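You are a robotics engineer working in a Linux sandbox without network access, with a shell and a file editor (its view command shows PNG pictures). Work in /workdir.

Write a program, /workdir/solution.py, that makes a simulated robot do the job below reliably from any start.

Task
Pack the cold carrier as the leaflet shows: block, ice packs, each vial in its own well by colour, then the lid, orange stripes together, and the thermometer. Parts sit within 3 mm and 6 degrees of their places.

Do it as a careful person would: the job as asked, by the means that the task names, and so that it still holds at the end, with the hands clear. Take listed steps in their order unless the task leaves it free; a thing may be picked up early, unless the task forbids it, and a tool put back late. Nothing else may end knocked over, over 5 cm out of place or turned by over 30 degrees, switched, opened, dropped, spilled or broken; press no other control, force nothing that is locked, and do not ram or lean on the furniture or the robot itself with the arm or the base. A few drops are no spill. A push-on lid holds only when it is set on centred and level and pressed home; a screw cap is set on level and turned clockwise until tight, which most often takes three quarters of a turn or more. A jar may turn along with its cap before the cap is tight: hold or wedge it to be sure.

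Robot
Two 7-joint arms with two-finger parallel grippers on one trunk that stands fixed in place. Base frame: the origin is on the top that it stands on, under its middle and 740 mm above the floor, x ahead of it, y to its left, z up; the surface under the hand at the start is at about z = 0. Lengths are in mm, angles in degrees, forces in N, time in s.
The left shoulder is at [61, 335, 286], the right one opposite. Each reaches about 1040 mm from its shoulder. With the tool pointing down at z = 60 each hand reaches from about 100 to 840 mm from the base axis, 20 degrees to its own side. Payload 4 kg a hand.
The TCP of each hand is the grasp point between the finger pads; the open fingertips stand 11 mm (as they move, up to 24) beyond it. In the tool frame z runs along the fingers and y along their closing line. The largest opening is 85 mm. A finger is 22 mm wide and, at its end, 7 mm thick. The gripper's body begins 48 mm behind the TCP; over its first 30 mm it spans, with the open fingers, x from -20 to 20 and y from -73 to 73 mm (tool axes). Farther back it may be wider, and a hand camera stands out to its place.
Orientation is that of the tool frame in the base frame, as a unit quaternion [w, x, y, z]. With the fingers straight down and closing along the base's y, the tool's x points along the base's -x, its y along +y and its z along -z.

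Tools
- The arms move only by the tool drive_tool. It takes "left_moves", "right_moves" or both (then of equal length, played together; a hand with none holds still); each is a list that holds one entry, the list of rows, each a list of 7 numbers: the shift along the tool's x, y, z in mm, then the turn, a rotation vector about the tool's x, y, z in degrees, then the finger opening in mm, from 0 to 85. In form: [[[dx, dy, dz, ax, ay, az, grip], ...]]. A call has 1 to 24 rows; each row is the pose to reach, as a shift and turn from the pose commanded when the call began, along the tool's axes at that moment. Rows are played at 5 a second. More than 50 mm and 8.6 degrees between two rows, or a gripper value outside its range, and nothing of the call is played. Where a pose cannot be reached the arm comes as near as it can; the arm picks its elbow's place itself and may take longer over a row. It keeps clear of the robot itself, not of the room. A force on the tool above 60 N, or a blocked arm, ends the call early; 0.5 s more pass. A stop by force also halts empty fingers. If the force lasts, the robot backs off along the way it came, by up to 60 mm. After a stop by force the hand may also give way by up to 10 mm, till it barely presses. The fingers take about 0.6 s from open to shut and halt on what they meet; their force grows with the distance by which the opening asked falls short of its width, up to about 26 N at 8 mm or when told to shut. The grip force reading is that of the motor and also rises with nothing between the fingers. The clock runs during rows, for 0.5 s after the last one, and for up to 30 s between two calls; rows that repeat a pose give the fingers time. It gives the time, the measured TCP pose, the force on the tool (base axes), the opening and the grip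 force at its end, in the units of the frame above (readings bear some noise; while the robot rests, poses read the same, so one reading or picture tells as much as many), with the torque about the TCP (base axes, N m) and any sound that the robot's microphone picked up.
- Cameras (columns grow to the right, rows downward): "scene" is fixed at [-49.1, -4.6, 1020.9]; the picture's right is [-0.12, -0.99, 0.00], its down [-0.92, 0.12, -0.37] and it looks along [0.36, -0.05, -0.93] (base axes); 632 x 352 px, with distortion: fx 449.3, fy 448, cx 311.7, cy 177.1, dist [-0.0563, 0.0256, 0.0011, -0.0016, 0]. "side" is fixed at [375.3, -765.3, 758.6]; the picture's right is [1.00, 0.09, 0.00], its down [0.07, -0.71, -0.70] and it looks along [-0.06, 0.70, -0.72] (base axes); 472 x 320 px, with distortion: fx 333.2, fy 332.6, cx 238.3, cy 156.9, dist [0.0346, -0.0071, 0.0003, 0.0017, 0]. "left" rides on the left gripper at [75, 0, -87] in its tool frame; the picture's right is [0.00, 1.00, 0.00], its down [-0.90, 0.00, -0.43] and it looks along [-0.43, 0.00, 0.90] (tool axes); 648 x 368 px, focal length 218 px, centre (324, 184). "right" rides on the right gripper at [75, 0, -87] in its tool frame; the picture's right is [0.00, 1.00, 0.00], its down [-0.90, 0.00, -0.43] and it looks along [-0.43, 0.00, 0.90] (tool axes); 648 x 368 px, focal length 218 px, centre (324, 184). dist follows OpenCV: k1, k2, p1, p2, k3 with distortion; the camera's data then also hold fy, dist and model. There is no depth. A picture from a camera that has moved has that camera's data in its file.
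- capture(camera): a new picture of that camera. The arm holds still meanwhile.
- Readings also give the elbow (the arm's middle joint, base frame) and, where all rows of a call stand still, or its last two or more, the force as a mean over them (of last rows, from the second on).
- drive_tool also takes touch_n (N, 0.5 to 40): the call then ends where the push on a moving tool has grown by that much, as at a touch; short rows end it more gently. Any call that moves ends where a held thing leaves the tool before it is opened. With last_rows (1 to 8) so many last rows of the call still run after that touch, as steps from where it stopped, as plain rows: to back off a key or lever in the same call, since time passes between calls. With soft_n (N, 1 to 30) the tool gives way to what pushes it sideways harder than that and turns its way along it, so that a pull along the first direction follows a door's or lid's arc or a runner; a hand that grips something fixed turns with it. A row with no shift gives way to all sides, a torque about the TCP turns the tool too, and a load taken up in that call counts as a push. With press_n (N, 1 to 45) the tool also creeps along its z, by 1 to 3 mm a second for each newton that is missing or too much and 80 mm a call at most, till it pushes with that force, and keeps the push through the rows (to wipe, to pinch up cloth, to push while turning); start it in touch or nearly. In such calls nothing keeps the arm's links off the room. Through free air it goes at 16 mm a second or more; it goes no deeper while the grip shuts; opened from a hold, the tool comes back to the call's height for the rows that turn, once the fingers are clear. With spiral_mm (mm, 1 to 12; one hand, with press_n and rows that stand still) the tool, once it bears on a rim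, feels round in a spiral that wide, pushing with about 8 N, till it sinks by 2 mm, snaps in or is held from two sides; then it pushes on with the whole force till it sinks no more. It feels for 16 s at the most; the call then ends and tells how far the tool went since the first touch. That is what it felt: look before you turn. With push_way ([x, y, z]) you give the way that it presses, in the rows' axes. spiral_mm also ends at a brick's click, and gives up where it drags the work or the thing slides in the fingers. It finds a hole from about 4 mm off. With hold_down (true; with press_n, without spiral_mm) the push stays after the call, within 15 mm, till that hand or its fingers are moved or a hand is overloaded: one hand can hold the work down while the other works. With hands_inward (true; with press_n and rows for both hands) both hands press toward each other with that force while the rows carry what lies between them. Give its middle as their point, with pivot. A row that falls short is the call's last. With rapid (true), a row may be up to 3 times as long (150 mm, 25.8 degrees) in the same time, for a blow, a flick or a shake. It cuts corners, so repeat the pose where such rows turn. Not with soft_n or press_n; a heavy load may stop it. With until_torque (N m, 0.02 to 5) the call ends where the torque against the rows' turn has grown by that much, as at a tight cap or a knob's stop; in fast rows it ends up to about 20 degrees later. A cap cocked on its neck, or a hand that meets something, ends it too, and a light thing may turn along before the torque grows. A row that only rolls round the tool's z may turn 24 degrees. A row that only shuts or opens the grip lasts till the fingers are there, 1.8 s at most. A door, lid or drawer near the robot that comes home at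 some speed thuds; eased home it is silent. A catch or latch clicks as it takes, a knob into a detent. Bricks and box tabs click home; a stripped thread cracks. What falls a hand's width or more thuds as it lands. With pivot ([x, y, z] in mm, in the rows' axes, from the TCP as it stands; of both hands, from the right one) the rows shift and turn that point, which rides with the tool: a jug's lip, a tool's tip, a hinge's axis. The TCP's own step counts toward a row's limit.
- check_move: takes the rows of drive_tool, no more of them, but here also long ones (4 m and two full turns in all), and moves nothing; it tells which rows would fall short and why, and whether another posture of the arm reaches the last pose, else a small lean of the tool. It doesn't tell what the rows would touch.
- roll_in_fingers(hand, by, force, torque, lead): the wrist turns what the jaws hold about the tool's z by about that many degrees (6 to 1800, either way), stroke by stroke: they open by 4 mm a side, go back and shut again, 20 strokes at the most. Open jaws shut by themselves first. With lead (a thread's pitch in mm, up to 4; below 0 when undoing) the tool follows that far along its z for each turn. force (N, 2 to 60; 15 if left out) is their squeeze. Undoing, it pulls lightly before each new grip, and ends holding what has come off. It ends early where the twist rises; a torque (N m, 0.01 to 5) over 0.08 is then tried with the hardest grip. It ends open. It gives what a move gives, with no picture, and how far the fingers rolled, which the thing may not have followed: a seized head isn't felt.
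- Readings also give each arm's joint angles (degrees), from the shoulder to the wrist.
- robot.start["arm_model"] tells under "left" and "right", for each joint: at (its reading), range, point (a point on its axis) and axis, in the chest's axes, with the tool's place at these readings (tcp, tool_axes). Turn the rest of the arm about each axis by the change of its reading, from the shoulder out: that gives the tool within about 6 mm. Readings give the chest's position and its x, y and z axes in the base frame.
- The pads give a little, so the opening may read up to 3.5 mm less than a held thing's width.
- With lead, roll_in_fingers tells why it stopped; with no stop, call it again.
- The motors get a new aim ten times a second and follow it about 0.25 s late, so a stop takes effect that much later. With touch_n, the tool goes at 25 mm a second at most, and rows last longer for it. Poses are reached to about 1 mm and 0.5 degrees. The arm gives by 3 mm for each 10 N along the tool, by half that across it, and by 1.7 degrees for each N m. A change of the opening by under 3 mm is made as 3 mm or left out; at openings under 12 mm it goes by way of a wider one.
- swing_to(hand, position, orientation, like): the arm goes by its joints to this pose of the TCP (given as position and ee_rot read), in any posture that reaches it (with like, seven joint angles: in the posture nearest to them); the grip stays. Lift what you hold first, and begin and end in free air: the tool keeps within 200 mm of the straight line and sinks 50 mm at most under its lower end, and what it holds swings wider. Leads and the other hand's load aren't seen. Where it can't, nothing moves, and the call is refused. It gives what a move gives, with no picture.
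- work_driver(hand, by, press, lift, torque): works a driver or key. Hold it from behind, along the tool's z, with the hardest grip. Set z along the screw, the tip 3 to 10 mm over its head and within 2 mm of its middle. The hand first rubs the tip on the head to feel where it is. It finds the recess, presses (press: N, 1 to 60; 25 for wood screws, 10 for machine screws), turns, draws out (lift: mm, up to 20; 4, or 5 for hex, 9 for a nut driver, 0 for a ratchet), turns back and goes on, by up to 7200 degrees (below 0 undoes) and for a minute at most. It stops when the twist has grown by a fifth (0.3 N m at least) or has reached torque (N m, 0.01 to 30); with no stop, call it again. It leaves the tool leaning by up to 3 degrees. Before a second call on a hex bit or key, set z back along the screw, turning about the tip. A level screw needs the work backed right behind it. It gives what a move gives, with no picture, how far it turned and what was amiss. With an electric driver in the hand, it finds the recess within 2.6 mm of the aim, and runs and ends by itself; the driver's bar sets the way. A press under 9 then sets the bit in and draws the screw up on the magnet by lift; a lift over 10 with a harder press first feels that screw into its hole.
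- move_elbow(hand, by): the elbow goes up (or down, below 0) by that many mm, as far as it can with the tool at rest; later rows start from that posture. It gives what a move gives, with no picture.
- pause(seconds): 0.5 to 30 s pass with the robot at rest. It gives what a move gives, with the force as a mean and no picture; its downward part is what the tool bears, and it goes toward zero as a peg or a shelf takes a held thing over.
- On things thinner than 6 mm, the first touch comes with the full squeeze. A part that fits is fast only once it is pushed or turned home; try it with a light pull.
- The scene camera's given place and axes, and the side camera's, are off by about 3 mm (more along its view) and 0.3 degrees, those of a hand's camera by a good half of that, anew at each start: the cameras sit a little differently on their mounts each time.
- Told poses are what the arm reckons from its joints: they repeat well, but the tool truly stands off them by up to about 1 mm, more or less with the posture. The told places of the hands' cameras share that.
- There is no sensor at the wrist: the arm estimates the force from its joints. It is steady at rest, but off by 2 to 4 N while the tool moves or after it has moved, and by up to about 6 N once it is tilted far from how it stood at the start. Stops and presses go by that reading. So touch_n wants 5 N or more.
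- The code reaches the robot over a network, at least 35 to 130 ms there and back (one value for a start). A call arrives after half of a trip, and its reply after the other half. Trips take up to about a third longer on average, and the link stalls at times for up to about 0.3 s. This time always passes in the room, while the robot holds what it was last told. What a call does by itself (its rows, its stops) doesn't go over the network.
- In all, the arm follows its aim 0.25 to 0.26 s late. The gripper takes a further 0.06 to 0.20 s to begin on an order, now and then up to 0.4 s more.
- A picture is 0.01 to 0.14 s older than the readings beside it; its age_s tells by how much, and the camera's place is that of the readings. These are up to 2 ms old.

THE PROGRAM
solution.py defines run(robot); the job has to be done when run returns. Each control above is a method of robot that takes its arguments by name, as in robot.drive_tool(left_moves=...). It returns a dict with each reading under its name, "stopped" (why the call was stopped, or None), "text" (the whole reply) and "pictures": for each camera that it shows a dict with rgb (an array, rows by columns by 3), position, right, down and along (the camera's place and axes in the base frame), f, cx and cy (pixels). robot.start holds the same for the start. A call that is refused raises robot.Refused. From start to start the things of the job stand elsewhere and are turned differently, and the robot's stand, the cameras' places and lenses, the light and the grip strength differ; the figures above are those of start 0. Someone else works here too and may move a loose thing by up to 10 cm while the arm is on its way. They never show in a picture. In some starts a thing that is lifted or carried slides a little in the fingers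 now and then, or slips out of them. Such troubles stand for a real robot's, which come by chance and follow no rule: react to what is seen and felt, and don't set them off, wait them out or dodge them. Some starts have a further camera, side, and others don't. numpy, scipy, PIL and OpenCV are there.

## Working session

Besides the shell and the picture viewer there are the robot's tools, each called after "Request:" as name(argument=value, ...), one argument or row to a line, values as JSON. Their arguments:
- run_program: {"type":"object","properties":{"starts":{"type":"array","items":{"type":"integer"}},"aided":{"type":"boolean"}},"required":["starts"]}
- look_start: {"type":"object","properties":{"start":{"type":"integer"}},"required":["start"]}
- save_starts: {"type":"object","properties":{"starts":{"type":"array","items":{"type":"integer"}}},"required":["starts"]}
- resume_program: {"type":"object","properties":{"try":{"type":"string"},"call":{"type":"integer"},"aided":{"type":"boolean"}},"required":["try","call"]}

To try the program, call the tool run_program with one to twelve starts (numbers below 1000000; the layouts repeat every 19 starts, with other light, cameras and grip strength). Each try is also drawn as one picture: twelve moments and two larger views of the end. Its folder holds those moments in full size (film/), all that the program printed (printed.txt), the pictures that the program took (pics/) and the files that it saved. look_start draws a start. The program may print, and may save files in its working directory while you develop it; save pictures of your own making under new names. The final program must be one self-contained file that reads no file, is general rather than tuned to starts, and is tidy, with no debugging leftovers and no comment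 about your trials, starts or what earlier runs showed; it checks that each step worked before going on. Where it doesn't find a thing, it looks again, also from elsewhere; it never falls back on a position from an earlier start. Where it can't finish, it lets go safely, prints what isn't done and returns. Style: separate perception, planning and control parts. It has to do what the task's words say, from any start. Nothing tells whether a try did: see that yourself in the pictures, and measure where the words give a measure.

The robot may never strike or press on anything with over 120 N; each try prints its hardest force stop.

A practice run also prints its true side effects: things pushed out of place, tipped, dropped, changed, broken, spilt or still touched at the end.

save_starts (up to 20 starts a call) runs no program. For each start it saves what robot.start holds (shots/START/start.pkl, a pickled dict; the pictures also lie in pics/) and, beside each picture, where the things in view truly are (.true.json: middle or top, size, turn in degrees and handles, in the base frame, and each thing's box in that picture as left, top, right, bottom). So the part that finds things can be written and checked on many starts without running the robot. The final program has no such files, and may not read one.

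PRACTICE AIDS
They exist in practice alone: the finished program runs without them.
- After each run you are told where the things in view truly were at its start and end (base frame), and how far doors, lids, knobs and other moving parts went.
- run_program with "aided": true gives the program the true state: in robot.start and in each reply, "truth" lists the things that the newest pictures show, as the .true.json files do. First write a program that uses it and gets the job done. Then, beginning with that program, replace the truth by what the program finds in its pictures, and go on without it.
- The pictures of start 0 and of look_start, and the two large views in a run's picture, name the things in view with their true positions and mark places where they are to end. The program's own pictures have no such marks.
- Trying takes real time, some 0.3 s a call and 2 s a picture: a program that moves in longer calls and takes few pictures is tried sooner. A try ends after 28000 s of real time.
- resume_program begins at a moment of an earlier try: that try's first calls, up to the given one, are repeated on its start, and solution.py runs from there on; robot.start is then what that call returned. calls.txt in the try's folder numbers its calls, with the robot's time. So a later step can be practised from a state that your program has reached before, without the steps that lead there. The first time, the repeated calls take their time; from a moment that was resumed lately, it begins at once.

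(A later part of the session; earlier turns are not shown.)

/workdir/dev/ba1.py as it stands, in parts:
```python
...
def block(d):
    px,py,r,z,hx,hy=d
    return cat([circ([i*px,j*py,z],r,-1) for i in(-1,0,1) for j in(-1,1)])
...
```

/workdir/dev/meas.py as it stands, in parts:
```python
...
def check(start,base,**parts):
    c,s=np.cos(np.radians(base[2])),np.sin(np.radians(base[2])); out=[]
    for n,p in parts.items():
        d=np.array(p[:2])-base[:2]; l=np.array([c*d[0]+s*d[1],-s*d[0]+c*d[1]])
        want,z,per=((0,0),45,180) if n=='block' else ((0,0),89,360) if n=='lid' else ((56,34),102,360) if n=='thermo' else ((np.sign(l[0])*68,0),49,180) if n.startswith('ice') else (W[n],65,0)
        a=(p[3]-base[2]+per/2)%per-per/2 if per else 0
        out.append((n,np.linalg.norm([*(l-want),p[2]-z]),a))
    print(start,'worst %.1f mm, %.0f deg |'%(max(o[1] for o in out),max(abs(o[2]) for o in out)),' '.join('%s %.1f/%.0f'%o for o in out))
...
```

Request:
run_program(
  starts=[316578,407705,247593,301345,242370,145167,365892,594900,696592,763133,298023,183028],
)

```text
start 316578: the program ran to its end; ended at 510 s after 424 calls; force stops 0; side effects: none; picture: runs/061_start316578/film.png
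truly, at the start (base frame, mm): cold carrier base middle [408.0, -63.0, 26.0], turned 1.0 degrees; cold block middle [458.0, -204.0, 37.0], turned 87.0 degrees; cold carrier lid middle [447.0, 208.0, 63.0], turned -90.0 degrees; frozen vial middle [362.0, -233.0, 29.0], turned -90.0 degrees; frozen vial middle [362.0, -308.0, 29.0], turned -90.0 degrees; frozen vial middle [337.0, -446.0, 25.0], turned 2.0 degrees; frozen vial middle [297.0, -233.0, 29.0], turned -90.0 degrees; frozen vial middle [240.0, -323.0, 25.0], turned 106.0 degrees; frozen vial middle [251.0, -446.0, 25.0], turned -2.0 degrees; ice pack middle [307.0, 258.0, 37.0], turned -90.0 degrees; ice pack middle [307.0, 158.0, 37.0], turned -90.0 degrees; dial thermometer middle [462.0, -383.0, 28.0], turned -90.0 degrees; cold carrier leaflet middle [644.0, -50.0, 133.0], turned -90.0 degrees; ice pack board middle [387.0, 208.0, 8.0], turned -90.0 degrees
truly, at the end (base frame, mm): cold carrier base middle [408.0, -63.0, 26.0], turned 1.0 degrees; cold block middle [408.0, -63.0, 45.0], turned 0.0 degrees; cold carrier lid middle [408.0, -63.0, 89.0], turned 0.0 degrees; frozen vial middle [408.0, -78.0, 65.0], turned -41.0 degrees; frozen vial middle [442.0, -77.0, 65.0], turned -60.0 degrees; frozen vial middle [374.0, -49.0, 65.0], turned 56.0 degrees; frozen vial middle [408.0, -48.0, 65.0], turned -73.0 degrees; frozen vial middle [442.0, -49.0, 65.0], turned 131.0 degrees; frozen vial middle [374.0, -77.0, 65.0], turned 92.0 degrees; ice pack middle [477.0, -62.0, 49.0], turned -179.0 degrees; ice pack middle [340.0, -64.0, 49.0], turned -179.0 degrees; dial thermometer middle [464.0, -29.0, 102.0], turned 1.0 degrees; teal t-shirt middle [404.0, 480.0, 49.0], its own corners (two of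 the hem, then the upper outer ends) [[413.0, 387.0, 10.0], [385.0, 490.0, 7.0], [534.0, 399.0, 17.0], [344.0, 412.0, 6.0]], the middle of its top edge [436.0, 589.0, 10.0], 12% lying open; laundry basket middle [427.0, 488.0, 43.0], turned 0.0 degrees; vial board middle [387.0, -308.0, 19.0], turned -90.0 degrees
The carrier is packed.

start 407705: the program ran to its end; ended at 640 s after 516 calls; force stops 0; side effects: none; picture: runs/061_start407705/film.png
truly, at the start (base frame, mm): cold carrier base middle [324.0, -65.0, 26.0], turned 7.0 degrees; cold block middle [435.0, -230.0, 37.0], turned 78.0 degrees; cold carrier lid middle [440.0, 214.0, 63.0], turned -90.0 degrees; frozen vial middle [362.0, -233.0, 29.0], turned -90.0 degrees; frozen vial middle [362.0, -308.0, 29.0], turned -90.0 degrees; frozen vial middle [362.0, -383.0, 29.0], turned -90.0 degrees; frozen vial middle [297.0, -233.0, 29.0], turned -90.0 degrees; frozen vial middle [297.0, -308.0, 29.0], turned -90.0 degrees; frozen vial middle [344.0, -447.0, 25.0], turned 108.0 degrees; ice pack middle [300.0, 264.0, 37.0], turned -90.0 degrees; ice pack middle [300.0, 164.0, 37.0], turned -90.0 degrees; dial thermometer middle [540.0, -506.0, 24.0], turned 20.0 degrees; ice pack board middle [380.0, 214.0, 8.0], turned -90.0 degrees; vial board middle [387.0, -308.0, 19.0], turned -90.0 degrees; cold carrier leaflet middle [644.0, -50.0, 133.0], turned -90.0 degrees
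truly, at the end (base frame, mm): cold carrier base middle [324.0, -65.0, 26.0], turned 7.0 degrees; cold block middle [324.0, -64.0, 45.0], turned 7.0 degrees; cold carrier lid middle [324.0, -64.0, 89.0], turned 7.0 degrees; frozen vial middle [327.0, -78.0, 65.0], turned -47.0 degrees; frozen vial middle [360.0, -74.0, 65.0], turned -52.0 degrees; frozen vial middle [289.0, -55.0, 65.0], turned -54.0 degrees; frozen vial middle [323.0, -50.0, 65.0], turned -66.0 degrees; frozen vial middle [357.0, -46.0, 65.0], turned -68.0 degrees; frozen vial middle [292.0, -82.0, 65.0], turned -177.0 degrees; ice pack middle [391.0, -58.0, 49.0], turned -173.0 degrees; ice pack middle [257.0, -73.0, 49.0], turned 7.0 degrees; dial thermometer middle [376.0, -24.0, 102.0], turned 7.0 degrees; teal t-shirt middle [404.0, 480.0, 49.0], its own corners (two of the hem, then the upper outer ends) [[413.0, 387.0, 10.0], [385.0, 490.0, 7.0], [534.0, 399.0, 17.0], [344.0, 412.0, 6.0]], the middle of its top edge [436.0, 589.0, 10.0], 12% lying open; laundry basket middle [427.0, 488.0, 43.0], turned 0.0 degrees; vial board middle [387.0, -308.0, 19.0], turned -90.0 degrees
The carrier is packed.

start 247593: the program ran to its end; ended at 478 s after 405 calls; force stops 0; side effects: none; picture: runs/061_start247593/film.png
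truly, at the start (base frame, mm): cold carrier base middle [325.0, -77.0, 26.0], turned -4.0 degrees; cold block middle [396.0, -228.0, 37.0], turned 110.0 degrees; cold carrier lid middle [399.0, 201.0, 63.0], turned 1.0 degrees; frozen vial middle [297.0, -290.0, 29.0], turned -78.0 degrees; frozen vial middle [313.0, -363.0, 29.0], turned -78.0 degrees; frozen vial middle [328.0, -437.0, 29.0], turned -78.0 degrees; frozen vial middle [233.0, -304.0, 29.0], turned -78.0 degrees; frozen vial middle [249.0, -377.0, 29.0], turned -78.0 degrees; frozen vial middle [193.0, -444.0, 25.0], turned -61.0 degrees; ice pack middle [250.0, 219.0, 37.0], turned -90.0 degrees; ice pack middle [249.0, 119.0, 37.0], turned -90.0 degrees; dial thermometer middle [426.0, -416.0, 28.0], turned -78.0 degrees; cold carrier leaflet middle [594.0, -100.0, 133.0], turned -90.0 degrees; vial board middle [337.0, -358.0, 19.0], turned -78.0 degrees; ice pack board middle [330.0, 169.0, 8.0], turned -90.0 degrees
truly, at the end (base frame, mm): cold carrier base middle [325.0, -77.0, 26.0], turned -4.0 degrees; cold block middle [325.0, -76.0, 45.0], turned 176.0 degrees; cold carrier lid middle [325.0, -76.0, 89.0], turned -4.0 degrees; frozen vial middle [324.0, -91.0, 65.0], turned -42.0 degrees; frozen vial middle [358.0, -92.0, 65.0], turned -17.0 degrees; frozen vial middle [292.0, -60.0, 65.0], turned -31.0 degrees; frozen vial middle [325.0, -63.0, 65.0], turned -50.0 degrees; frozen vial middle [360.0, -65.0, 65.0], turned -49.0 degrees; frozen vial middle [290.0, -88.0, 65.0], turned 72.0 degrees; ice pack middle [392.0, -82.0, 49.0], turned 176.0 degrees; ice pack middle [256.0, -73.0, 49.0], turned 176.0 degrees; dial thermometer middle [383.0, -45.0, 102.0], turned -5.0 degrees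; teal t-shirt middle [354.0, 430.0, 49.0], its own corners (two of the hem, then the upper outer ends) [[363.0, 337.0, 10.0], [335.0, 440.0, 7.0], [484.0, 349.0, 17.0], [294.0, 362.0, 6.0]], the middle of its top edge [386.0, 539.0, 10.0], 12% lying open; laundry basket middle [377.0, 438.0, 43.0], turned 0.0 degrees; vial board middle [337.0, -358.0, 19.0], turned -78.0 degrees
The carrier is packed.

start 301345: the program ran to its end; ended at 518 s after 428 calls; force stops 0; side effects: none; picture: runs/061_start301345/film.png
truly, at the start (base frame, mm): cold carrier base middle [390.0, -51.0, 26.0], turned 25.0 degrees; cold block middle [440.0, -238.0, 37.0], turned -44.0 degrees; cold carrier lid middle [448.0, 211.0, 63.0], turned -92.0 degrees; frozen vial middle [362.0, -233.0, 29.0], turned -90.0 degrees; frozen vial middle [362.0, -308.0, 29.0], turned -90.0 degrees; frozen vial middle [396.0, -479.0, 25.0], turned -11.0 degrees; frozen vial middle [297.0, -233.0, 29.0], turned -90.0 degrees; frozen vial middle [297.0, -308.0, 29.0], turned -90.0 degrees; frozen vial middle [359.0, -471.0, 25.0], turned 147.0 degrees; ice pack middle [309.0, 266.0, 37.0], turned -92.0 degrees; ice pack middle [306.0, 166.0, 37.0], turned -92.0 degrees; dial thermometer middle [462.0, -383.0, 28.0], turned -90.0 degrees; cold carrier leaflet middle [644.0, -50.0, 133.0], turned -90.0 degrees; vial board middle [387.0, -308.0, 19.0], turned -90.0 degrees; ice pack board middle [388.0, 213.0, 8.0], turned -92.0 degrees
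truly, at the end (base frame, mm): cold carrier base middle [390.0, -51.0, 26.0], turned 25.0 degrees; cold block middle [390.0, -51.0, 45.0], turned 26.0 degrees; cold carrier lid middle [390.0, -52.0, 89.0], turned 25.0 degrees; frozen vial middle [396.0, -64.0, 65.0], turned -48.0 degrees; frozen vial middle [427.0, -49.0, 65.0], turned -52.0 degrees; frozen vial middle [354.0, -53.0, 65.0], turned 54.0 degrees; frozen vial middle [385.0, -38.0, 65.0], turned -73.0 degrees; frozen vial middle [415.0, -24.0, 65.0], turned -56.0 degrees; frozen vial middle [366.0, -79.0, 65.0], turned -115.0 degrees; ice pack middle [328.0, -81.0, 49.0], turned -155.0 degrees; ice pack middle [451.0, -22.0, 49.0], turned -155.0 degrees; dial thermometer middle [426.0, 3.0, 102.0], turned 24.0 degrees; teal t-shirt middle [404.0, 480.0, 49.0], its own corners (two of the hem, then the upper outer ends) [[413.0, 387.0, 10.0], [385.0, 490.0, 7.0], [534.0, 399.0, 17.0], [344.0, 412.0, 6.0]], the middle of its top edge [436.0, 589.0, 10.0], 12% lying open; laundry basket middle [427.0, 488.0, 43.0], turned 0.0 degrees; vial board middle [387.0, -308.0, 19.0], turned -90.0 degrees
Trying again: the fingers didn't close on the lid.
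The carrier is packed.

start 242370: the program ran to its end; ended at 466 s after 404 calls; force stops 0; side effects: none; picture: runs/061_start242370/film.png
truly, at the start (base frame, mm): cold carrier base middle [413.0, -72.0, 26.0], turned 5.0 degrees; cold block middle [448.0, -246.0, 37.0], turned 69.0 degrees; cold carrier lid middle [472.0, 213.0, 63.0], turned -89.0 degrees; frozen vial middle [362.0, -233.0, 29.0], turned -90.0 degrees; frozen vial middle [362.0, -308.0, 29.0], turned -90.0 degrees; frozen vial middle [362.0, -383.0, 29.0], turned -90.0 degrees; frozen vial middle [297.0, -233.0, 29.0], turned -90.0 degrees; frozen vial middle [297.0, -308.0, 29.0], turned -90.0 degrees; frozen vial middle [320.0, -448.0, 25.0], turned -157.0 degrees; ice pack middle [302.0, 257.0, 37.0], turned -89.0 degrees; ice pack middle [304.0, 157.0, 37.0], turned -89.0 degrees; dial thermometer middle [462.0, -383.0, 28.0], turned -90.0 degrees; vial board middle [387.0, -308.0, 19.0], turned -90.0 degrees; ice pack board middle [383.0, 208.0, 8.0], turned -89.0 degrees; cold carrier leaflet middle [646.0, -33.0, 133.0], turned -90.0 degrees
truly, at the end (base frame, mm): cold carrier base middle [413.0, -72.0, 26.0], turned 5.0 degrees; cold block middle [414.0, -72.0, 45.0], turned 5.0 degrees; cold carrier lid middle [414.0, -71.0, 89.0], turned 5.0 degrees; frozen vial middle [415.0, -86.0, 65.0], turned -75.0 degrees; frozen vial middle [449.0, -83.0, 65.0], turned -37.0 degrees; frozen vial middle [378.0, -61.0, 65.0], turned -42.0 degrees; frozen vial middle [413.0, -58.0, 65.0], turned -50.0 degrees; frozen vial middle [447.0, -55.0, 65.0], turned -68.0 degrees; frozen vial middle [381.0, -89.0, 65.0], turned -82.0 degrees; ice pack middle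 [481.0, -67.0, 49.0], turned -175.0 degrees; ice pack middle [346.0, -77.0, 49.0], turned -175.0 degrees; dial thermometer middle [467.0, -32.0, 102.0], turned 5.0 degrees; teal t-shirt middle [404.0, 480.0, 49.0], its own corners (two of the hem, then the upper outer ends) [[413.0, 387.0, 10.0], [385.0, 490.0, 7.0], [534.0, 399.0, 17.0], [344.0, 412.0, 6.0]], the middle of its top edge [436.0, 589.0, 10.0], 12% lying open; laundry basket middle [427.0, 488.0, 43.0], turned 0.0 degrees; vial board middle [387.0, -308.0, 19.0], turned -90.0 degrees
The carrier is packed.

start 145167: the program ran to its end; ended at 603 s after 483 calls; force stops 0; side effects: none; picture: runs/061_start145167/film.png
truly, at the start (base frame, mm): cold carrier base middle [433.0, -50.0, 26.0], turned 70.0 degrees; cold block middle [348.0, -234.0, 37.0], turned 0.0 degrees; cold carrier lid middle [449.0, 216.0, 63.0], turned -89.0 degrees; frozen vial middle [313.0, -334.0, 29.0], turned 0.0 degrees; frozen vial middle [388.0, -334.0, 29.0], turned 0.0 degrees; frozen vial middle [349.0, -466.0, 25.0], turned -158.0 degrees; frozen vial middle [313.0, -399.0, 29.0], turned 0.0 degrees; frozen vial middle [388.0, -399.0, 29.0], turned 0.0 degrees; frozen vial middle [239.0, -370.0, 25.0], turned -164.0 degrees; ice pack middle [308.0, 263.0, 37.0], turned -89.0 degrees; ice pack middle [310.0, 163.0, 37.0], turned -89.0 degrees; dial thermometer middle [463.0, -234.0, 28.0], turned 0.0 degrees; vial board middle [388.0, -309.0, 19.0], turned 0.0 degrees; cold carrier leaflet middle [644.0, -50.0, 133.0], turned -90.0 degrees; ice pack board middle [389.0, 215.0, 8.0], turned -89.0 degrees
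truly, at the end (base frame, mm): cold carrier base middle [433.0, -50.0, 26.0], turned 70.0 degrees; cold block middle [434.0, -50.0, 45.0], turned 70.0 degrees; cold carrier lid middle [434.0, -50.0, 89.0], turned 69.0 degrees; frozen vial middle [447.0, -55.0, 65.0], turned 20.0 degrees; frozen vial middle [459.0, -23.0, 65.0], turned 33.0 degrees; frozen vial middle [409.0, -77.0, 65.0], turned -97.0 degrees; frozen vial middle [421.0, -45.0, 65.0], turned 60.0 degrees; frozen vial middle [433.0, -13.0, 65.0], turned 47.0 degrees; frozen vial middle [436.0, -87.0, 65.0], turned 180.0 degrees; ice pack middle [409.0, -114.0, 49.0], turned -110.0 degrees; ice pack middle [456.0, 14.0, 49.0], turned -110.0 degrees; dial thermometer middle [422.0, 15.0, 102.0], turned 66.0 degrees; teal t-shirt middle [404.0, 480.0, 49.0], its own corners (two of the hem, then the upper outer ends) [[413.0, 387.0, 10.0], [385.0, 490.0, 7.0], [534.0, 399.0, 17.0], [344.0, 412.0, 6.0]], the middle of its top edge [436.0, 589.0, 10.0], 12% lying open; laundry basket middle [427.0, 488.0, 43.0], turned 0.0 degrees; vial board middle [387.0, -309.0, 19.0], turned 0.0 degrees
Trying again: the first ice pack has slipped.
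Trying again: the lid has slipped.
The carrier is packed.

start 365892: the program ran to its end; ended at 634 s after 492 calls; force stops 0; side effects: none; picture: runs/061_start365892/film.png
truly, at the start (base frame, mm): cold carrier base middle [189.0, -48.0, 26.0], turned 46.0 degrees; cold block middle [376.0, -215.0, 37.0], turned 12.0 degrees; cold carrier lid middle [367.0, 237.0, 63.0], turned 0.0 degrees; frozen vial middle [262.0, -233.0, 29.0], turned -90.0 degrees; frozen vial middle [262.0, -308.0, 29.0], turned -90.0 degrees; frozen vial middle [262.0, -383.0, 29.0], turned -90.0 degrees; frozen vial middle [139.0, -347.0, 25.0], turned 113.0 degrees; frozen vial middle [225.0, -474.0, 25.0], turned -148.0 degrees; ice pack middle [207.0, 258.0, 37.0], turned -90.0 degrees; ice pack middle [207.0, 158.0, 37.0], turned -90.0 degrees; dial thermometer middle [483.0, -307.0, 24.0], turned 48.0 degrees; cold carrier leaflet middle [544.0, -50.0, 133.0], turned -90.0 degrees; vial board middle [287.0, -308.0, 19.0], turned -90.0 degrees; ice pack board middle [287.0, 208.0, 8.0], turned -90.0 degrees
truly, at the end (base frame, mm): cold carrier base middle [189.0, -48.0, 26.0], turned 46.0 degrees; cold block middle [189.0, -48.0, 45.0], turned 46.0 degrees; cold carrier lid middle [189.0, -49.0, 89.0], turned 46.0 degrees; frozen vial middle [199.0, -58.0, 65.0], turned 3.0 degrees; frozen vial middle [222.0, -33.0, 65.0], turned 32.0 degrees; frozen vial middle [155.0, -63.0, 65.0], turned -1.0 degrees; frozen vial middle [202.0, -15.0, 65.0], turned -176.0 degrees; frozen vial middle [175.0, -82.0, 65.0], turned 33.0 degrees; ice pack middle [142.0, -96.0, 49.0], turned -134.0 degrees; ice pack middle [236.0, 2.0, 49.0], turned -135.0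 degrees; dial thermometer middle [203.0, 14.0, 102.0], turned 45.0 degrees; teal t-shirt middle [304.0, 480.0, 49.0], its own corners (two of the hem, then the upper outer ends) [[313.0, 387.0, 10.0], [285.0, 490.0, 7.0], [434.0, 399.0, 17.0], [244.0, 412.0, 6.0]], the middle of its top edge [336.0, 589.0, 10.0], 12% lying open; laundry basket middle [327.0, 488.0, 43.0], turned 0.0 degrees; vial board middle [287.0, -308.0, 19.0], turned -90.0 degrees
The carrier is packed.

start 594900: the program ran to its end; ended at 549 s after 442 calls; force stops 0; side effects: none; picture: runs/061_start594900/film.png
truly, at the start (base frame, mm): cold carrier base middle [373.0, 193.0, 26.0], turned -7.0 degrees; cold block middle [455.0, -27.0, 37.0], turned 118.0 degrees; cold carrier lid middle [497.0, 452.0, 63.0], turned -178.0 degrees; frozen vial middle [353.0, -31.0, 29.0], turned -89.0 degrees; frozen vial middle [354.0, -106.0, 29.0], turned -89.0 degrees; frozen vial middle [417.0, -255.0, 25.0], turned -22.0 degrees; frozen vial middle [288.0, -32.0, 29.0], turned -89.0 degrees; frozen vial middle [289.0, -107.0, 29.0], turned -89.0 degrees; frozen vial middle [364.0, -259.0, 25.0], turned -147.0 degrees; ice pack middle [300.0, 470.0, 37.0], turned -90.0 degrees; ice pack middle [301.0, 370.0, 37.0], turned -90.0 degrees; dial thermometer middle [595.0, -79.0, 16.0], turned -86.0 degrees; teal t-shirt middle [404.0, 680.0, 49.0], its own corners (two of the hem, then the upper outer ends) [[413.0, 587.0, 10.0], [385.0, 690.0, 7.0], [534.0, 599.0, 17.0], [344.0, 612.0, 6.0]], the middle of its top edge [436.0, 789.0, 10.0], 12% lying open; laundry basket middle [427.0, 688.0, 43.0], turned 0.0 degrees; ice pack board middle [380.0, 421.0, 8.0], turned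 -90.0 degrees; vial board middle [379.0, -106.0, 19.0], turned -89.0 degrees
truly, at the end (base frame, mm): cold carrier base middle [373.0, 193.0, 26.0], turned -7.0 degrees; cold block middle [374.0, 194.0, 45.0], turned 173.0 degrees; cold carrier lid middle [372.0, 192.0, 89.0], turned -7.0 degrees; frozen vial middle [373.0, 180.0, 65.0], turned -60.0 degrees; frozen vial middle [407.0, 176.0, 65.0], turned -47.0 degrees; frozen vial middle [342.0, 211.0, 65.0], turned 30.0 degrees; frozen vial middle [376.0, 207.0, 65.0], turned -59.0 degrees; frozen vial middle [409.0, 203.0, 65.0], turned -53.0 degrees; frozen vial middle [338.0, 184.0, 65.0], turned -104.0 degrees; ice pack middle [305.0, 201.0, 49.0], turned 173.0 degrees; ice pack middle [441.0, 185.0, 49.0], turned 173.0 degrees; dial thermometer middle [432.0, 219.0, 102.0], turned -7.0 degrees; teal t-shirt middle [404.0, 680.0, 49.0], its own corners (two of the hem, then the upper outer ends) [[413.0, 587.0, 10.0], [385.0, 690.0, 7.0], [534.0, 599.0, 17.0], [344.0, 612.0, 6.0]], the middle of its top edge [436.0, 789.0, 10.0], 12% lying open; laundry basket middle [427.0, 688.0, 43.0], turned 0.0 degrees; ice pack board middle [380.0, 421.0, 8.0], turned -90.0 degrees
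The carrier is packed.

start 696592: the program ran to its end; ended at 508 s after 415 calls; force stops 0; side effects: none; picture: runs/061_start696592/film.png
truly, at the start (base frame, mm): cold carrier base middle [189.0, 149.0, 26.0], turned 99.0 degrees; cold block middle [397.0, -82.0, 37.0], turned -76.0 degrees; cold carrier lid middle [347.0, 408.0, 63.0], turned -90.0 degrees; frozen vial middle [262.0, -33.0, 29.0], turned -90.0 degrees; frozen vial middle [262.0, -108.0, 29.0], turned -90.0 degrees; frozen vial middle [262.0, -183.0, 29.0], turned -90.0 degrees; frozen vial middle [197.0, -33.0, 29.0], turned -90.0 degrees; frozen vial middle [197.0, -108.0, 29.0], turned -90.0 degrees; frozen vial middle [76.0, -186.0, 25.0], turned 153.0 degrees; ice pack middle [207.0, 458.0, 37.0], turned -90.0 degrees; ice pack middle [207.0, 358.0, 37.0], turned -90.0 degrees; dial thermometer middle [362.0, -183.0, 28.0], turned -90.0 degrees; ice pack board middle [287.0, 408.0, 8.0], turned -90.0 degrees; teal t-shirt middle [304.0, 680.0, 49.0], its own corners (two of the hem, then the upper outer ends) [[313.0, 587.0, 10.0], [285.0, 690.0, 7.0], [434.0, 599.0, 17.0], [244.0, 612.0, 6.0]], the middle of its top edge [336.0, 789.0, 10.0], 12% lying open; laundry basket middle [327.0, 688.0, 43.0], turned 0.0 degrees; cold carrier leaflet middle [544.0, 150.0, 133.0], turned -90.0 degrees
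truly, at the end (base frame, mm): cold carrier base middle [189.0, 149.0, 26.0], turned 99.0 degrees; cold block middle [190.0, 149.0, 45.0], turned -81.0 degrees; cold carrier lid middle [190.0, 149.0, 89.0], turned 99.0 degrees; frozen vial middle [204.0, 152.0, 65.0], turned -95.0 degrees; frozen vial middle [198.0, 185.0, 65.0], turned -85.0 degrees; frozen vial middle [182.0, 113.0, 65.0], turned -75.0 degrees; frozen vial middle [176.0, 146.0, 65.0], turned -80.0 degrees; frozen vial middle [170.0, 180.0, 65.0], turned -71.0 degrees; frozen vial middle [209.0, 118.0, 65.0], turned -157.0 degrees; ice pack middle [200.0, 82.0, 49.0], turned -81.0 degrees; ice pack middle [178.0, 217.0, 49.0], turned -81.0 degrees; dial thermometer middle [147.0, 198.0, 102.0], turned 99.0 degrees; teal t-shirt middle [304.0, 680.0, 49.0], its own corners (two of the hem, then the upper outer ends) [[313.0, 587.0, 10.0], [285.0, 690.0, 7.0], [434.0, 599.0, 17.0], [244.0, 612.0, 6.0]], the middle of its top edge [336.0, 789.0, 10.0], 12% lying open; laundry basket middle [327.0, 688.0, 43.0], turned 0.0 degrees; ice pack board middle [287.0, 408.0, 8.0], turned -90.0 degrees
The carrier is packed.

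start 763133: the program ran to its end; ended at 520 s after 424 calls; force stops 0; side effects: none; picture: runs/061_start763133/film.png
truly, at the start (base frame, mm): cold carrier base middle [201.0, -31.0, 26.0], turned -33.0 degrees; cold block middle [394.0, -275.0, 37.0], turned 95.0 degrees; cold carrier lid middle [325.0, 232.0, 63.0], turned -92.0 degrees; frozen vial middle [262.0, -233.0, 29.0], turned -90.0 degrees; frozen vial middle [262.0, -308.0, 29.0], turned -90.0 degrees; frozen vial middle [262.0, -383.0, 29.0], turned -90.0 degrees; frozen vial middle [197.0, -233.0, 29.0], turned -90.0 degrees; frozen vial middle [197.0, -308.0, 29.0], turned -90.0 degrees; frozen vial middle [220.0, -446.0, 25.0], turned -9.0 degrees; ice pack middle [206.0, 275.0, 37.0], turned -91.0 degrees; ice pack middle [204.0, 175.0, 37.0], turned -91.0 degrees; dial thermometer middle [362.0, -383.0, 28.0], turned -90.0 degrees; cold carrier leaflet middle [548.0, -65.0, 133.0], turned -90.0 degrees; vial board middle [287.0, -308.0, 19.0], turned -90.0 degrees; ice pack board middle [285.0, 223.0, 8.0], turned -91.0 degrees
truly, at the end (base frame, mm): cold carrier base middle [201.0, -31.0, 26.0], turned -33.0 degrees; cold block middle [202.0, -31.0, 45.0], turned 147.0 degrees; cold carrier lid middle [203.0, -31.0, 89.0], turned -33.0 degrees; frozen vial middle [195.0, -43.0, 65.0], turned -53.0 degrees; frozen vial middle [223.0, -61.0, 65.0], turned -44.0 degrees; frozen vial middle [182.0, -1.0, 65.0], turned -17.0 degrees; frozen vial middle [210.0, -20.0, 65.0], turned -84.0 degrees; frozen vial middle [239.0, -38.0, 65.0], turned -74.0 degrees; frozen vial middle [166.0, -24.0, 65.0], turned 76.0 degrees; ice pack middle [145.0, 5.0, 49.0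], turned -33.0 degrees; ice pack middle [257.0, -68.0, 49.0], turned -33.0 degrees; dial thermometer middle [268.0, -33.0, 102.0], turned -34.0 degrees; teal t-shirt middle [304.0, 480.0, 49.0], its own corners (two of the hem, then the upper outer ends) [[313.0, 387.0, 10.0], [285.0, 490.0, 7.0], [434.0, 399.0, 17.0], [244.0, 412.0, 6.0]], the middle of its top edge [336.0, 589.0, 10.0], 12% lying open; laundry basket middle [327.0, 488.0, 43.0], turned 0.0 degrees; vial board middle [287.0, -308.0, 19.0], turned -90.0 degrees
The carrier is packed.

start 298023: the program ran to its end; ended at 449 s after 394 calls; force stops 0; side effects: none; picture: runs/061_start298023/film.png
truly, at the start (base frame, mm): cold carrier base middle [357.0, 193.0, 26.0], turned -7.0 degrees; cold block middle [473.0, -27.0, 37.0], turned -26.0 degrees; cold carrier lid middle [445.0, 419.0, 63.0], turned -88.0 degrees; frozen vial middle [360.0, -27.0, 29.0], turned -92.0 degrees; frozen vial middle [357.0, -102.0, 29.0], turned -92.0 degrees; frozen vial middle [375.0, -256.0, 25.0], turned 59.0 degrees; frozen vial middle [295.0, -25.0, 29.0], turned -92.0 degrees; frozen vial middle [292.0, -100.0, 29.0], turned -92.0 degrees; frozen vial middle [203.0, -244.0, 25.0], turned -71.0 degrees; ice pack middle [303.0, 465.0, 37.0], turned -88.0 degrees; ice pack middle [306.0, 365.0, 37.0], turned -88.0 degrees; dial thermometer middle [455.0, -180.0, 28.0], turned -92.0 degrees; ice pack board middle [385.0, 417.0, 8.0], turned -88.0 degrees; vial board middle [382.0, -103.0, 19.0], turned -92.0 degrees; teal t-shirt middle [404.0, 680.0, 49.0], its own corners (two of the hem, then the upper outer ends) [[413.0, 587.0, 10.0], [385.0, 690.0, 7.0], [534.0, 599.0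, 17.0], [344.0, 612.0, 6.0]], the middle of its top edge [436.0, 789.0, 10.0], 12% lying open; cold carrier leaflet middle [647.0, 131.0, 133.0], turned -90.0 degrees
truly, at the end (base frame, mm): cold carrier base middle [357.0, 193.0, 26.0], turned -7.0 degrees; cold block middle [357.0, 194.0, 45.0], turned -7.0 degrees; cold carrier lid middle [358.0, 194.0, 89.0], turned -7.0 degrees; frozen vial middle [356.0, 180.0, 65.0], turned -90.0 degrees; frozen vial middle [390.0, 176.0, 65.0], turned -81.0 degrees; frozen vial middle [325.0, 211.0, 65.0], turned 93.0 degrees; frozen vial middle [359.0, 208.0, 65.0], turned -53.0 degrees; frozen vial middle [393.0, 204.0, 65.0], turned -50.0 degrees; ice pack middle [290.0, 202.0, 49.0], turned 173.0 degrees; ice pack middle [424.0, 186.0, 49.0], turned 173.0 degrees; dial thermometer middle [417.0, 220.0, 102.0], turned -4.0 degrees; teal t-shirt middle [404.0, 680.0, 49.0], its own corners (two of the hem, then the upper outer ends) [[413.0, 587.0, 10.0], [385.0, 690.0, 7.0], [534.0, 599.0, 17.0], [344.0, 612.0, 6.0]], the middle of its top edge [436.0, 789.0, 10.0], 12% lying open; laundry basket middle [427.0, 688.0, 43.0], turned 0.0 degrees; ice pack board middle [385.0, 417.0, 8.0], turned -88.0 degrees
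The carrier is packed.

start 183028: the program ran to its end; ended at 492 s after 421 calls; force stops 0; side effects: none; picture: runs/061_start183028/film.png
truly, at the start (base frame, mm): cold carrier base middle [445.0, 147.0, 26.0], turned 101.0 degrees; cold block middle [450.0, -17.0, 37.0], turned -170.0 degrees; cold carrier lid middle [447.0, 408.0, 63.0], turned -90.0 degrees; frozen vial middle [362.0, -33.0, 29.0], turned -90.0 degrees; frozen vial middle [362.0, -108.0, 29.0], turned -90.0 degrees; frozen vial middle [362.0, -183.0, 29.0], turned -90.0 degrees; frozen vial middle [297.0, -33.0, 29.0], turned -90.0 degrees; frozen vial middle [297.0, -108.0, 29.0], turned -90.0 degrees; frozen vial middle [191.0, -167.0, 25.0], turned 2.0 degrees; ice pack middle [307.0, 458.0, 37.0], turned -90.0 degrees; ice pack middle [307.0, 358.0, 37.0], turned -90.0 degrees; dial thermometer middle [462.0, -183.0, 28.0], turned -90.0 degrees; vial board middle [387.0, -108.0, 19.0], turned -90.0 degrees; ice pack board middle [387.0, 408.0, 8.0], turned -90.0 degrees; teal t-shirt middle [404.0, 680.0, 49.0], its own corners (two of the hem, then the upper outer ends) [[413.0, 587.0, 10.0], [385.0, 690.0, 7.0], [534.0, 599.0, 17.0], [344.0, 612.0, 6.0]], the middle of its top edge [436.0, 789.0, 10.0], 12% lying open; cold carrier leaflet middle [644.0, 150.0, 133.0], turned -90.0 degrees
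truly, at the end (base frame, mm): cold carrier base middle [445.0, 147.0, 26.0], turned 101.0 degrees; cold block middle [446.0, 147.0, 45.0], turned -79.0 degrees; cold carrier lid middle [445.0, 147.0, 89.0], turned 101.0 degrees; frozen vial middle [459.0, 149.0, 65.0], turned -56.0 degrees; frozen vial middle [453.0, 183.0, 65.0], turned -47.0 degrees; frozen vial middle [438.0, 110.0, 65.0], turned -86.0 degrees; frozen vial middle [432.0, 144.0, 65.0], turned -56.0 degrees; frozen vial middle [425.0, 178.0, 65.0], turned -83.0 degrees; ice pack middle [458.0, 80.0, 49.0], turned -80.0 degrees; ice pack middle [432.0, 214.0, 49.0], turned -79.0 degrees; dial thermometer middle [401.0, 195.0, 102.0], turned 101.0 degrees; teal t-shirt middle [404.0, 680.0, 49.0], its own corners (two of the hem, then the upper outer ends) [[413.0, 587.0, 10.0], [385.0, 690.0, 7.0], [534.0, 599.0, 17.0], [344.0, 612.0, 6.0]], the middle of its top edge [436.0, 789.0, 10.0], 12% lying open; laundry basket middle [427.0, 688.0, 43.0], turned 0.0 degrees; ice pack board middle [387.0, 408.0, 8.0], turned -90.0 degrees
Trying again: the blue vial has slipped.
The carrier is packed.
```

```bash
cd /workdir/dev; export OMP_NUM_THREADS=1 OPENBLAS_NUM_THREADS=1; cat meas.py; cat > t61.py <<'EOF'
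from meas import check
def c(n,car,block,lid,vials,ice1,ice2,th):
    kw=dict(block=(block[0],block[1],45,block[2]),lid=(lid[0],lid[1],89,lid[2]),ice1=(ice1[0],ice1[1],49,ice1[2]),ice2=(ice2[0],ice2[1],49,ice2[2]),thermo=(th[0],th[1],102,th[2]))
    for k,v in zip(['black','blue','green','red','white','yellow'],vials):
        if v: kw[k]=(v[0],v[1],65)
    check(n,car,**kw)
c(316578,(408,-63,1),(408,-63,0),(408,-63,0),[(408,-78),(442,-77),(374,-49),(408,-48),(442,-49),(374,-77)],(477,-62,-179),(340,-64,-179),(464,-29,1))
c(407705,(324,-65,7),(324,-64,7),(324,-64,7),[(327,-78),(360,-74),(289,-55),(323,-50),(357,-46),(292,-82)],(391,-58,-173),(257,-73,7),(376,-24,7))
c(247593,(325,-77,-4),(325,-76,176),(325,-76,-4),[(324,-91),(358,-92),(292,-60),(325,-63),(360,-65),(290,-88)],(392,-82,176),(256,-73,176),(383,-45,-5))
c(301345,(390,-51,25),(390,-51,26),(390,-52,25),[(396,-64),(427,-49),(354,-53),(385,-38),(415,-24),(366,-79)],(328,-81,-155),(451,-22,-155),(426,3,24))
c(242370,(413,-72,5),(414,-72,5),(414,-71,5),[(415,-86),(449,-83),(378,-61),(413,-58),(447,-55),(381,-89)],(481,-67,-175),(346,-77,-175),(467,-32,5))
c(145167,(433,-50,70),(434,-50,70),(434,-50,69),[(447,-55),(459,-23),(409,-77),(421,-45),(433,-13),(436,-87)],(409,-114,-110),(456,14,-110),(422,15,66))
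c(365892,(189,-48,46),(189,-48,46),(189,-49,46),[(199,-58),(222,-33),(155,-63),None,(202,-15),(175,-82)],(142,-96,-134),(236,2,-135),(203,14,45))
c(594900,(373,193,-7),(374,194,173),(372,192,-7),[(373,180),(407,176),(342,211),(376,207),(409,203),(338,184)],(305,201,173),(441,185,173),(432,219,-7))
c(696592,(189,149,99),(190,149,-81),(190,149,99),[(204,152),(198,185),(182,113),(176,146),(170,180),(209,118)],(200,82,-81),(178,217,-81),(147,198,99))
c(763133,(201,-31,-33),(202,-31,147),(203,-31,-33),[(195,-43),(223,-61),(182,-1),(210,-20),(239,-38),(166,-24)],(145,5,-33),(257,-68,-33),(268,-33,-34))
c(298023,(357,193,-7),(357,194,-7),(358,194,-7),[(356,180),(390,176),(325,211),(359,208),(393,204),None],(290,202,173),(424,186,173),(417,220,-4))
c(183028,(445,147,101),(446,147,-79),(445,147,101),[(459,149),(453,183),(438,110),(432,144),(425,178),None],(458,80,-80),(432,214,-79),(401,195,101))
EOF
python3 t61.py; cd ..; cat dev/prelid.py; python3 dev/prelid.py "[-19,-18,-17,-16]" 061_start365892 061_start298023 061_start183028
```

```text
import numpy as np, sys
# base(x,y,yaw), then name:(x,y,z,yaw)
W=dict(green=(-34,14),red=(0,14),white=(34,14),yellow=(-34,-14),black=(0,-14),blue=(34,-14))
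def check(start,base,**parts):
    c,s=np.cos(np.radians(base[2])),np.sin(np.radians(base[2])); out=[]
    for n,p in parts.items():
        d=np.array(p[:2])-base[:2]; l=np.array([c*d[0]+s*d[1],-s*d[0]+c*d[1]])
        want,z,per=((0,0),45,180) if n=='block' else ((0,0),89,360) if n=='lid' else ((56,34),102,360) if n=='thermo' else ((np.sign(l[0])*68,0),49,180) if n.startswith('ice') else (W[n],65,0)
        a=(p[3]-base[2]+per/2)%per-per/2 if per else 0
        out.append((n,np.linalg.norm([*(l-want),p[2]-z]),a))
    print(start,'worst %.1f mm, %.0f deg |'%(max(o[1] for o in out),max(abs(o[2]) for o in out)),' '.join('%s %.1f/%.0f'%o for o in out))
if __name__=='__main__':
    check(212,(324,-65,7),block=(324,-65,45,6),lid=(325,-64,89,7),black=(326,-78,65),blue=(360,-75,65),green=(289,-54,65),red=(323,-51,65),white=(356,-47,65),yellow=(292,-82,65),ice1=(256,-72,49,6),ice2=(392,-57,49,-173),thermo=(377,-25,102,8))
    check(213,(325,-77,-4),block=(326,-77,45,176),lid=(326,-76,89,-4),black=(325,-91,65),blue=(359,-93,65),green=(293,-60,65),red=(327,-62,65),white=(361,-65,65),yellow=(291,-88,65),ice1=(392,-81,49,177),ice2=(257,-73,49,177),thermo=(384,-46,102,-3))
    check(214,(390,-51,25),block=(390,-51,45,26),lid=(390,-51,89,25),black=(396,-64,65),blue=(427,-49,65),green=(353,-53,65),red=(384,-38,65),white=(414,-24,65),yellow=(366,-78,65),ice1=(451,-23,49,-155),ice2=(329,-80,49,-154),thermo=(426,4,102,25))
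    check(215,(413,-72,5),block=(414,-72,45,5),lid=(414,-71,89,5),black=(414,-86,65),blue=(449,-84,65),red=(413,-58,65),white=(446,-56,65),ice1=(345,-78,49,-175),ice2=(481,-67,49,-175),thermo=(467,-32,102,3))
    check(216,(433,-50,70),block=(434,-50,45,70),lid=(434,-50,89,70),black=(447,-55,65),blue=(459,-23,65),green=(409,-77,65),red=(421,-45,65),white=(432,-14,65),yellow=(435,-88,65),ice1=(410,-115,49,-110),ice2=(457,13,49,-110),thermo=(421,15,102,71))
    check(217,(357,193,-7),block=(358,194,45,-7),lid=(356,193,89,-7),black=(356,180,65),blue=(390,176,65),green=(326,212,65),red=(359,208,65),white=(393,204,65),ice1=(290,202,49,173),ice2=(424,185,49,173),thermo=(416,220,102,-4))
316578 worst 1.1 mm, 1 deg | block 0.0/-1 lid 0.0/-1 ice1 1.0/0 ice2 0.2/0 thermo 1.1/0 black 1.0/0 blue 0.6/0 green 0.6/0 red 1.0/0 white 0.6/0 yellow 0.6/0
407705 worst 1.6 mm, 0 deg | block 1.0/0 lid 1.0/0 ice1 1.4/0 ice2 0.6/0 thermo 0.7/0 black 1.6/0 blue 0.9/0 green 0.5/0 red 1.3/0 white 1.4/0 yellow 1.0/0
247593 worst 2.0 mm, 1 deg | block 1.0/0 lid 1.0/0 ice1 0.9/0 ice2 1.4/0 thermo 2.0/-1 black 0.0/0 blue 1.3/0 green 0.7/0 red 1.0/0 white 0.4/0 yellow 0.6/0
301345 worst 1.3 mm, 1 deg | block 0.0/1 lid 1.0/0 ice1 1.3/0 ice2 0.7/0 thermo 0.6/-1 black 0.3/0 blue 0.4/0 green 0.8/0 red 1.0/0 white 0.1/0 yellow 1.3/0
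242370 worst 1.7 mm, 0 deg | block 1.0/0 lid 1.4/0 ice1 1.0/0 ice2 1.2/0 thermo 1.7/0 black 0.8/0 blue 0.9/0 green 0.1/0 red 1.2/0 white 1.4/0 yellow 0.7/0
145167 worst 1.9 mm, 4 deg | block 1.0/0 lid 1.0/-1 ice1 0.7/0 ice2 0.3/0 thermo 1.9/-4 black 0.9/0 blue 1.2/0 green 0.8/0 red 1.2/0 white 1.5/0 yellow 1.5/0
365892 worst 2.0 mm, 1 deg | block 0.0/0 lid 1.0/0 ice1 0.9/0 ice2 1.1/-1 thermo 2.0/-1 black 0.3/0 blue 0.7/0 green 0.4/0 white 1.3/0 yellow 0.5/0
594900 worst 2.2 mm, 0 deg | block 1.4/0 lid 1.4/0 ice1 0.6/0 ice2 0.6/0 thermo 1.2/0 black 1.9/0 blue 2.2/0 green 1.0/0 red 1.3/0 white 0.6/0 yellow 0.9/0
696592 worst 1.5 mm, 0 deg | block 1.0/0 lid 1.0/0 ice1 0.4/0 ice2 0.9/0 thermo 1.0/0 black 1.4/0 blue 0.5/0 green 1.5/0 red 1.2/0 white 0.4/0 yellow 0.9/0
763133 worst 2.0 mm, 1 deg | block 1.0/0 lid 2.0/0 ice1 1.5/0 ice2 1.0/0 thermo 1.5/-1 black 1.6/0 blue 1.1/0 green 1.9/0 red 1.6/0 white 1.9/0 yellow 1.2/0
298023 worst 1.4 mm, 3 deg | block 1.0/0 lid 1.4/0 ice1 0.9/0 ice2 1.4/0 thermo 0.3/3 black 1.1/0 blue 1.4/0 green 0.1/0 red 1.1/0 white 1.4/0
183028 worst 1.0 mm, 1 deg | block 1.0/0 lid 0.0/0 ice1 0.3/-1 ice2 0.3/0 thermo 0.5/0 black 0.7/0 blue 0.7/0 green 1.0/0 red 0.8/0 white 0.4/0
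import sys,glob,os,cv2,numpy as np
rows=[]
for run in sys.argv[2:]:
    fs=sorted(glob.glob('/workdir/runs/%s/pics/*.png'%run),key=lambda f:int(os.path.basename(f).split('_')[0]))
    ks=eval(sys.argv[1]); ims=[]
    for k in ks:
        im=cv2.imread(fs[k])[20:330,140:510].copy(); cv2.putText(im,run[-3:]+' '+os.path.basename(fs[k])[:-4],(4,16),0,0.5,(0,255,255),1); ims.append(im)
    rows.append(np.hstack(ims))
cv2.imwrite('/workdir/view/prelid.png',np.vstack(rows))
```

View /workdir/view/prelid.png

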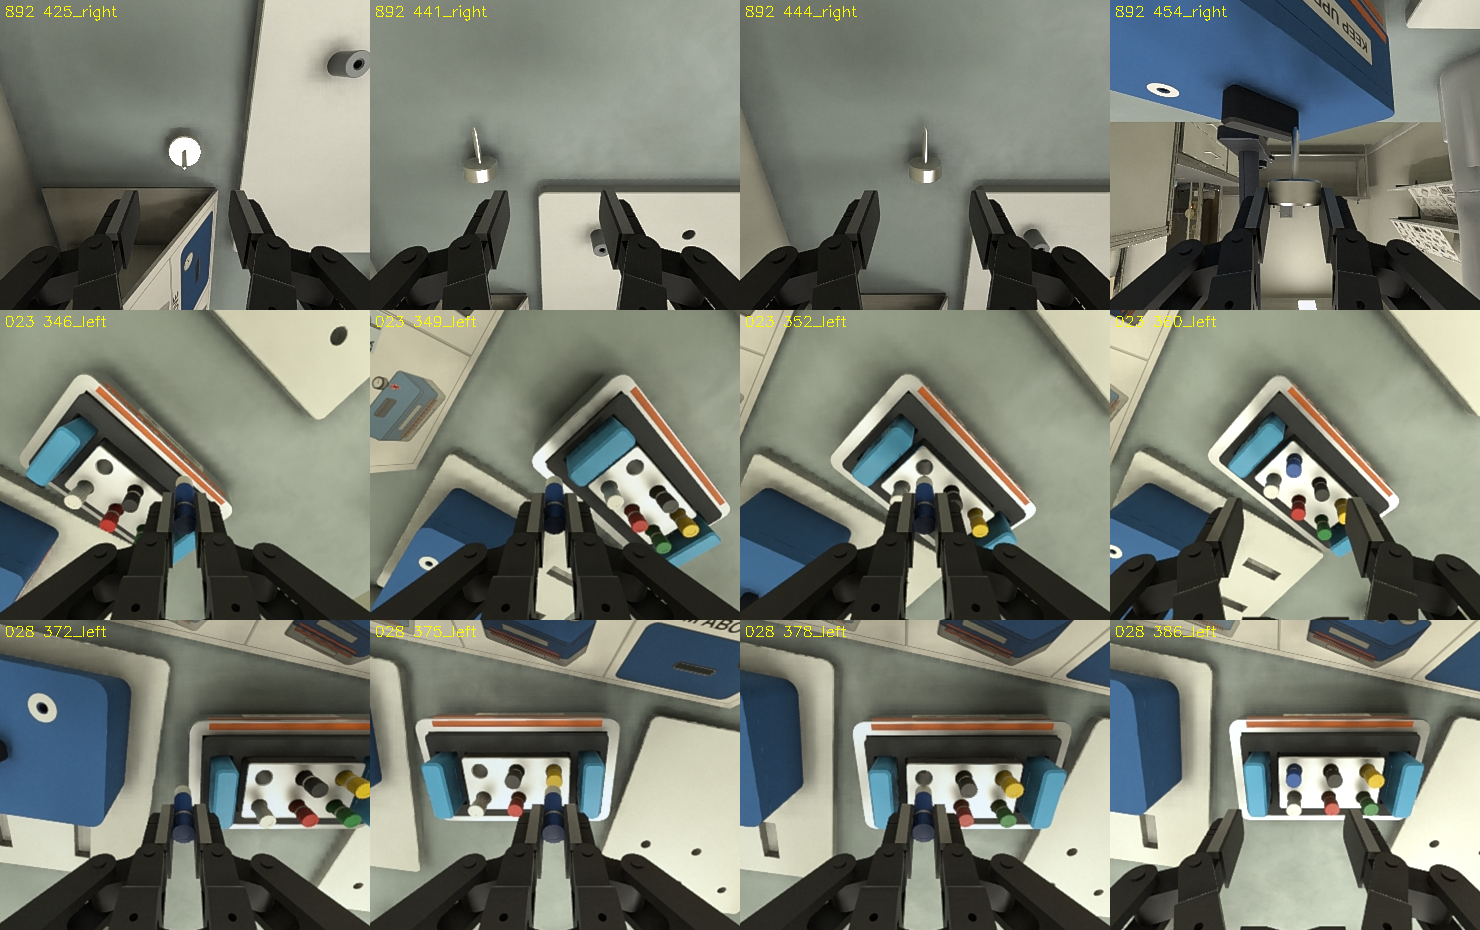

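View /workdir/runs/061_start365892/film.png

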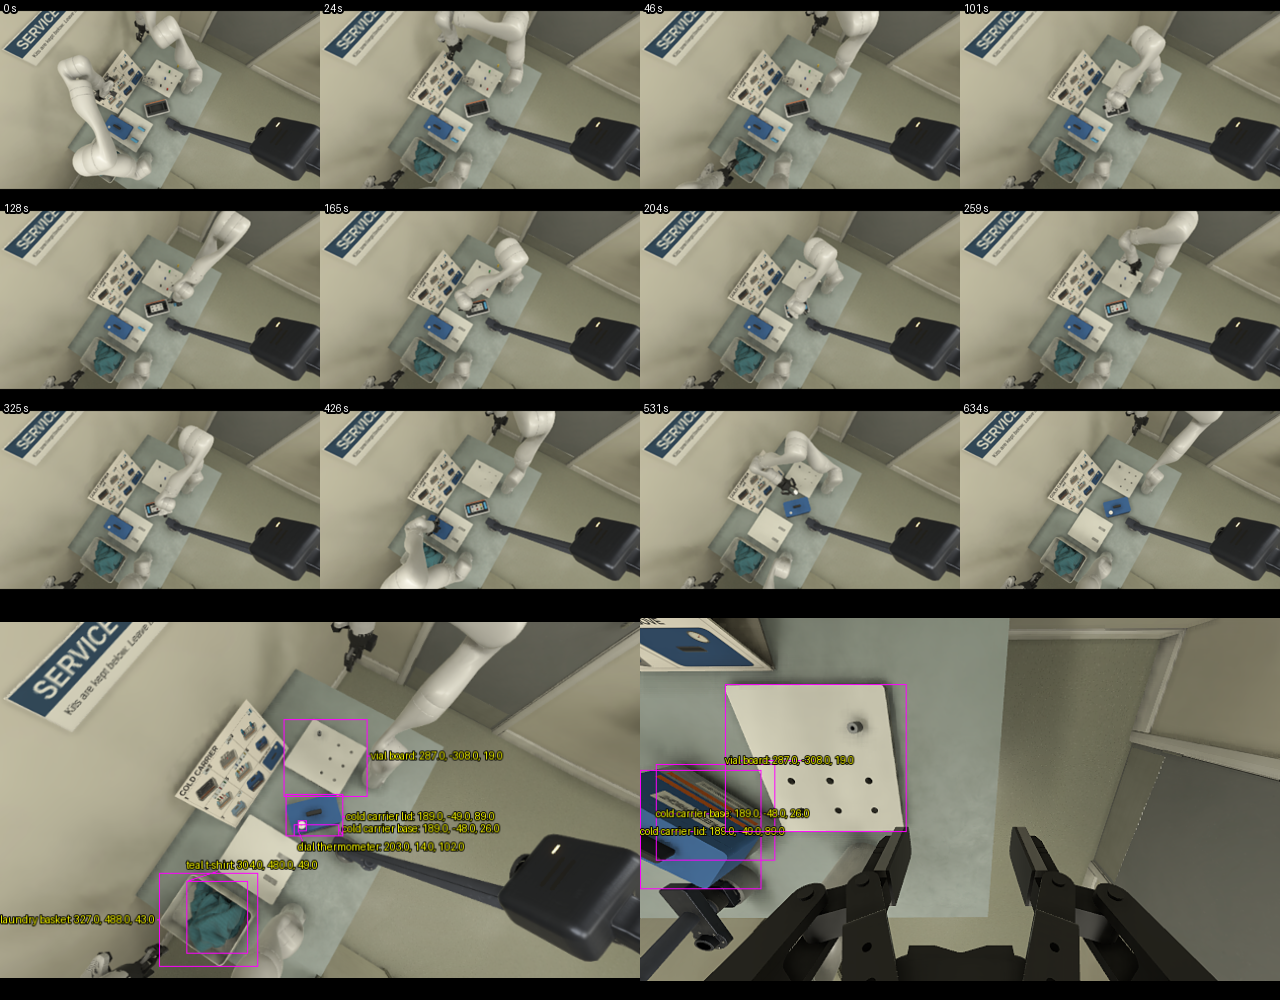

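```bash
cd /workdir; ls runs/061_start365892/pics/*.png | xargs -n1 basename | sort -n | tail -45 | tr '\n' ' '; python3 dev/prelid.py "[-31,-30,-29,-28]" 061_start365892; cp view/prelid.png view/prelid_a.png; python3 dev/prelid.py "[-27,-26,-25,-24]" 061_start365892; python3 -c "
import cv2,numpy as np
cv2.imwrite('view/prelid_b.png',np.vstack([cv2.imread('view/prelid_a.png'),cv2.imread('view/prelid.png')]))"
```

```text
294_right.png 297_right.png 306_right.png 309_right.png 312_right.png 315_right.png 324_right.png 327_right.png 330_right.png 339_right.png 342_right.png 345_right.png 348_right.png 358_right.png 361_right.png 364_right.png 373_right.png 376_right.png 382_left.png 385_left.png 394_left.png 397_left.png 400_left.png 413_left.png 416_left.png 422_right.png 425_right.png 441_right.png 444_right.png 454_right.png 457_right.png 460_right.png 472_right.png 475_right.png 481_left.png 484_left.png 497_left.png 500_left.png 506_right.png 509_right.png 517_right.png 520_right.png 523_right.png 531_right.png 535_right.png 
```

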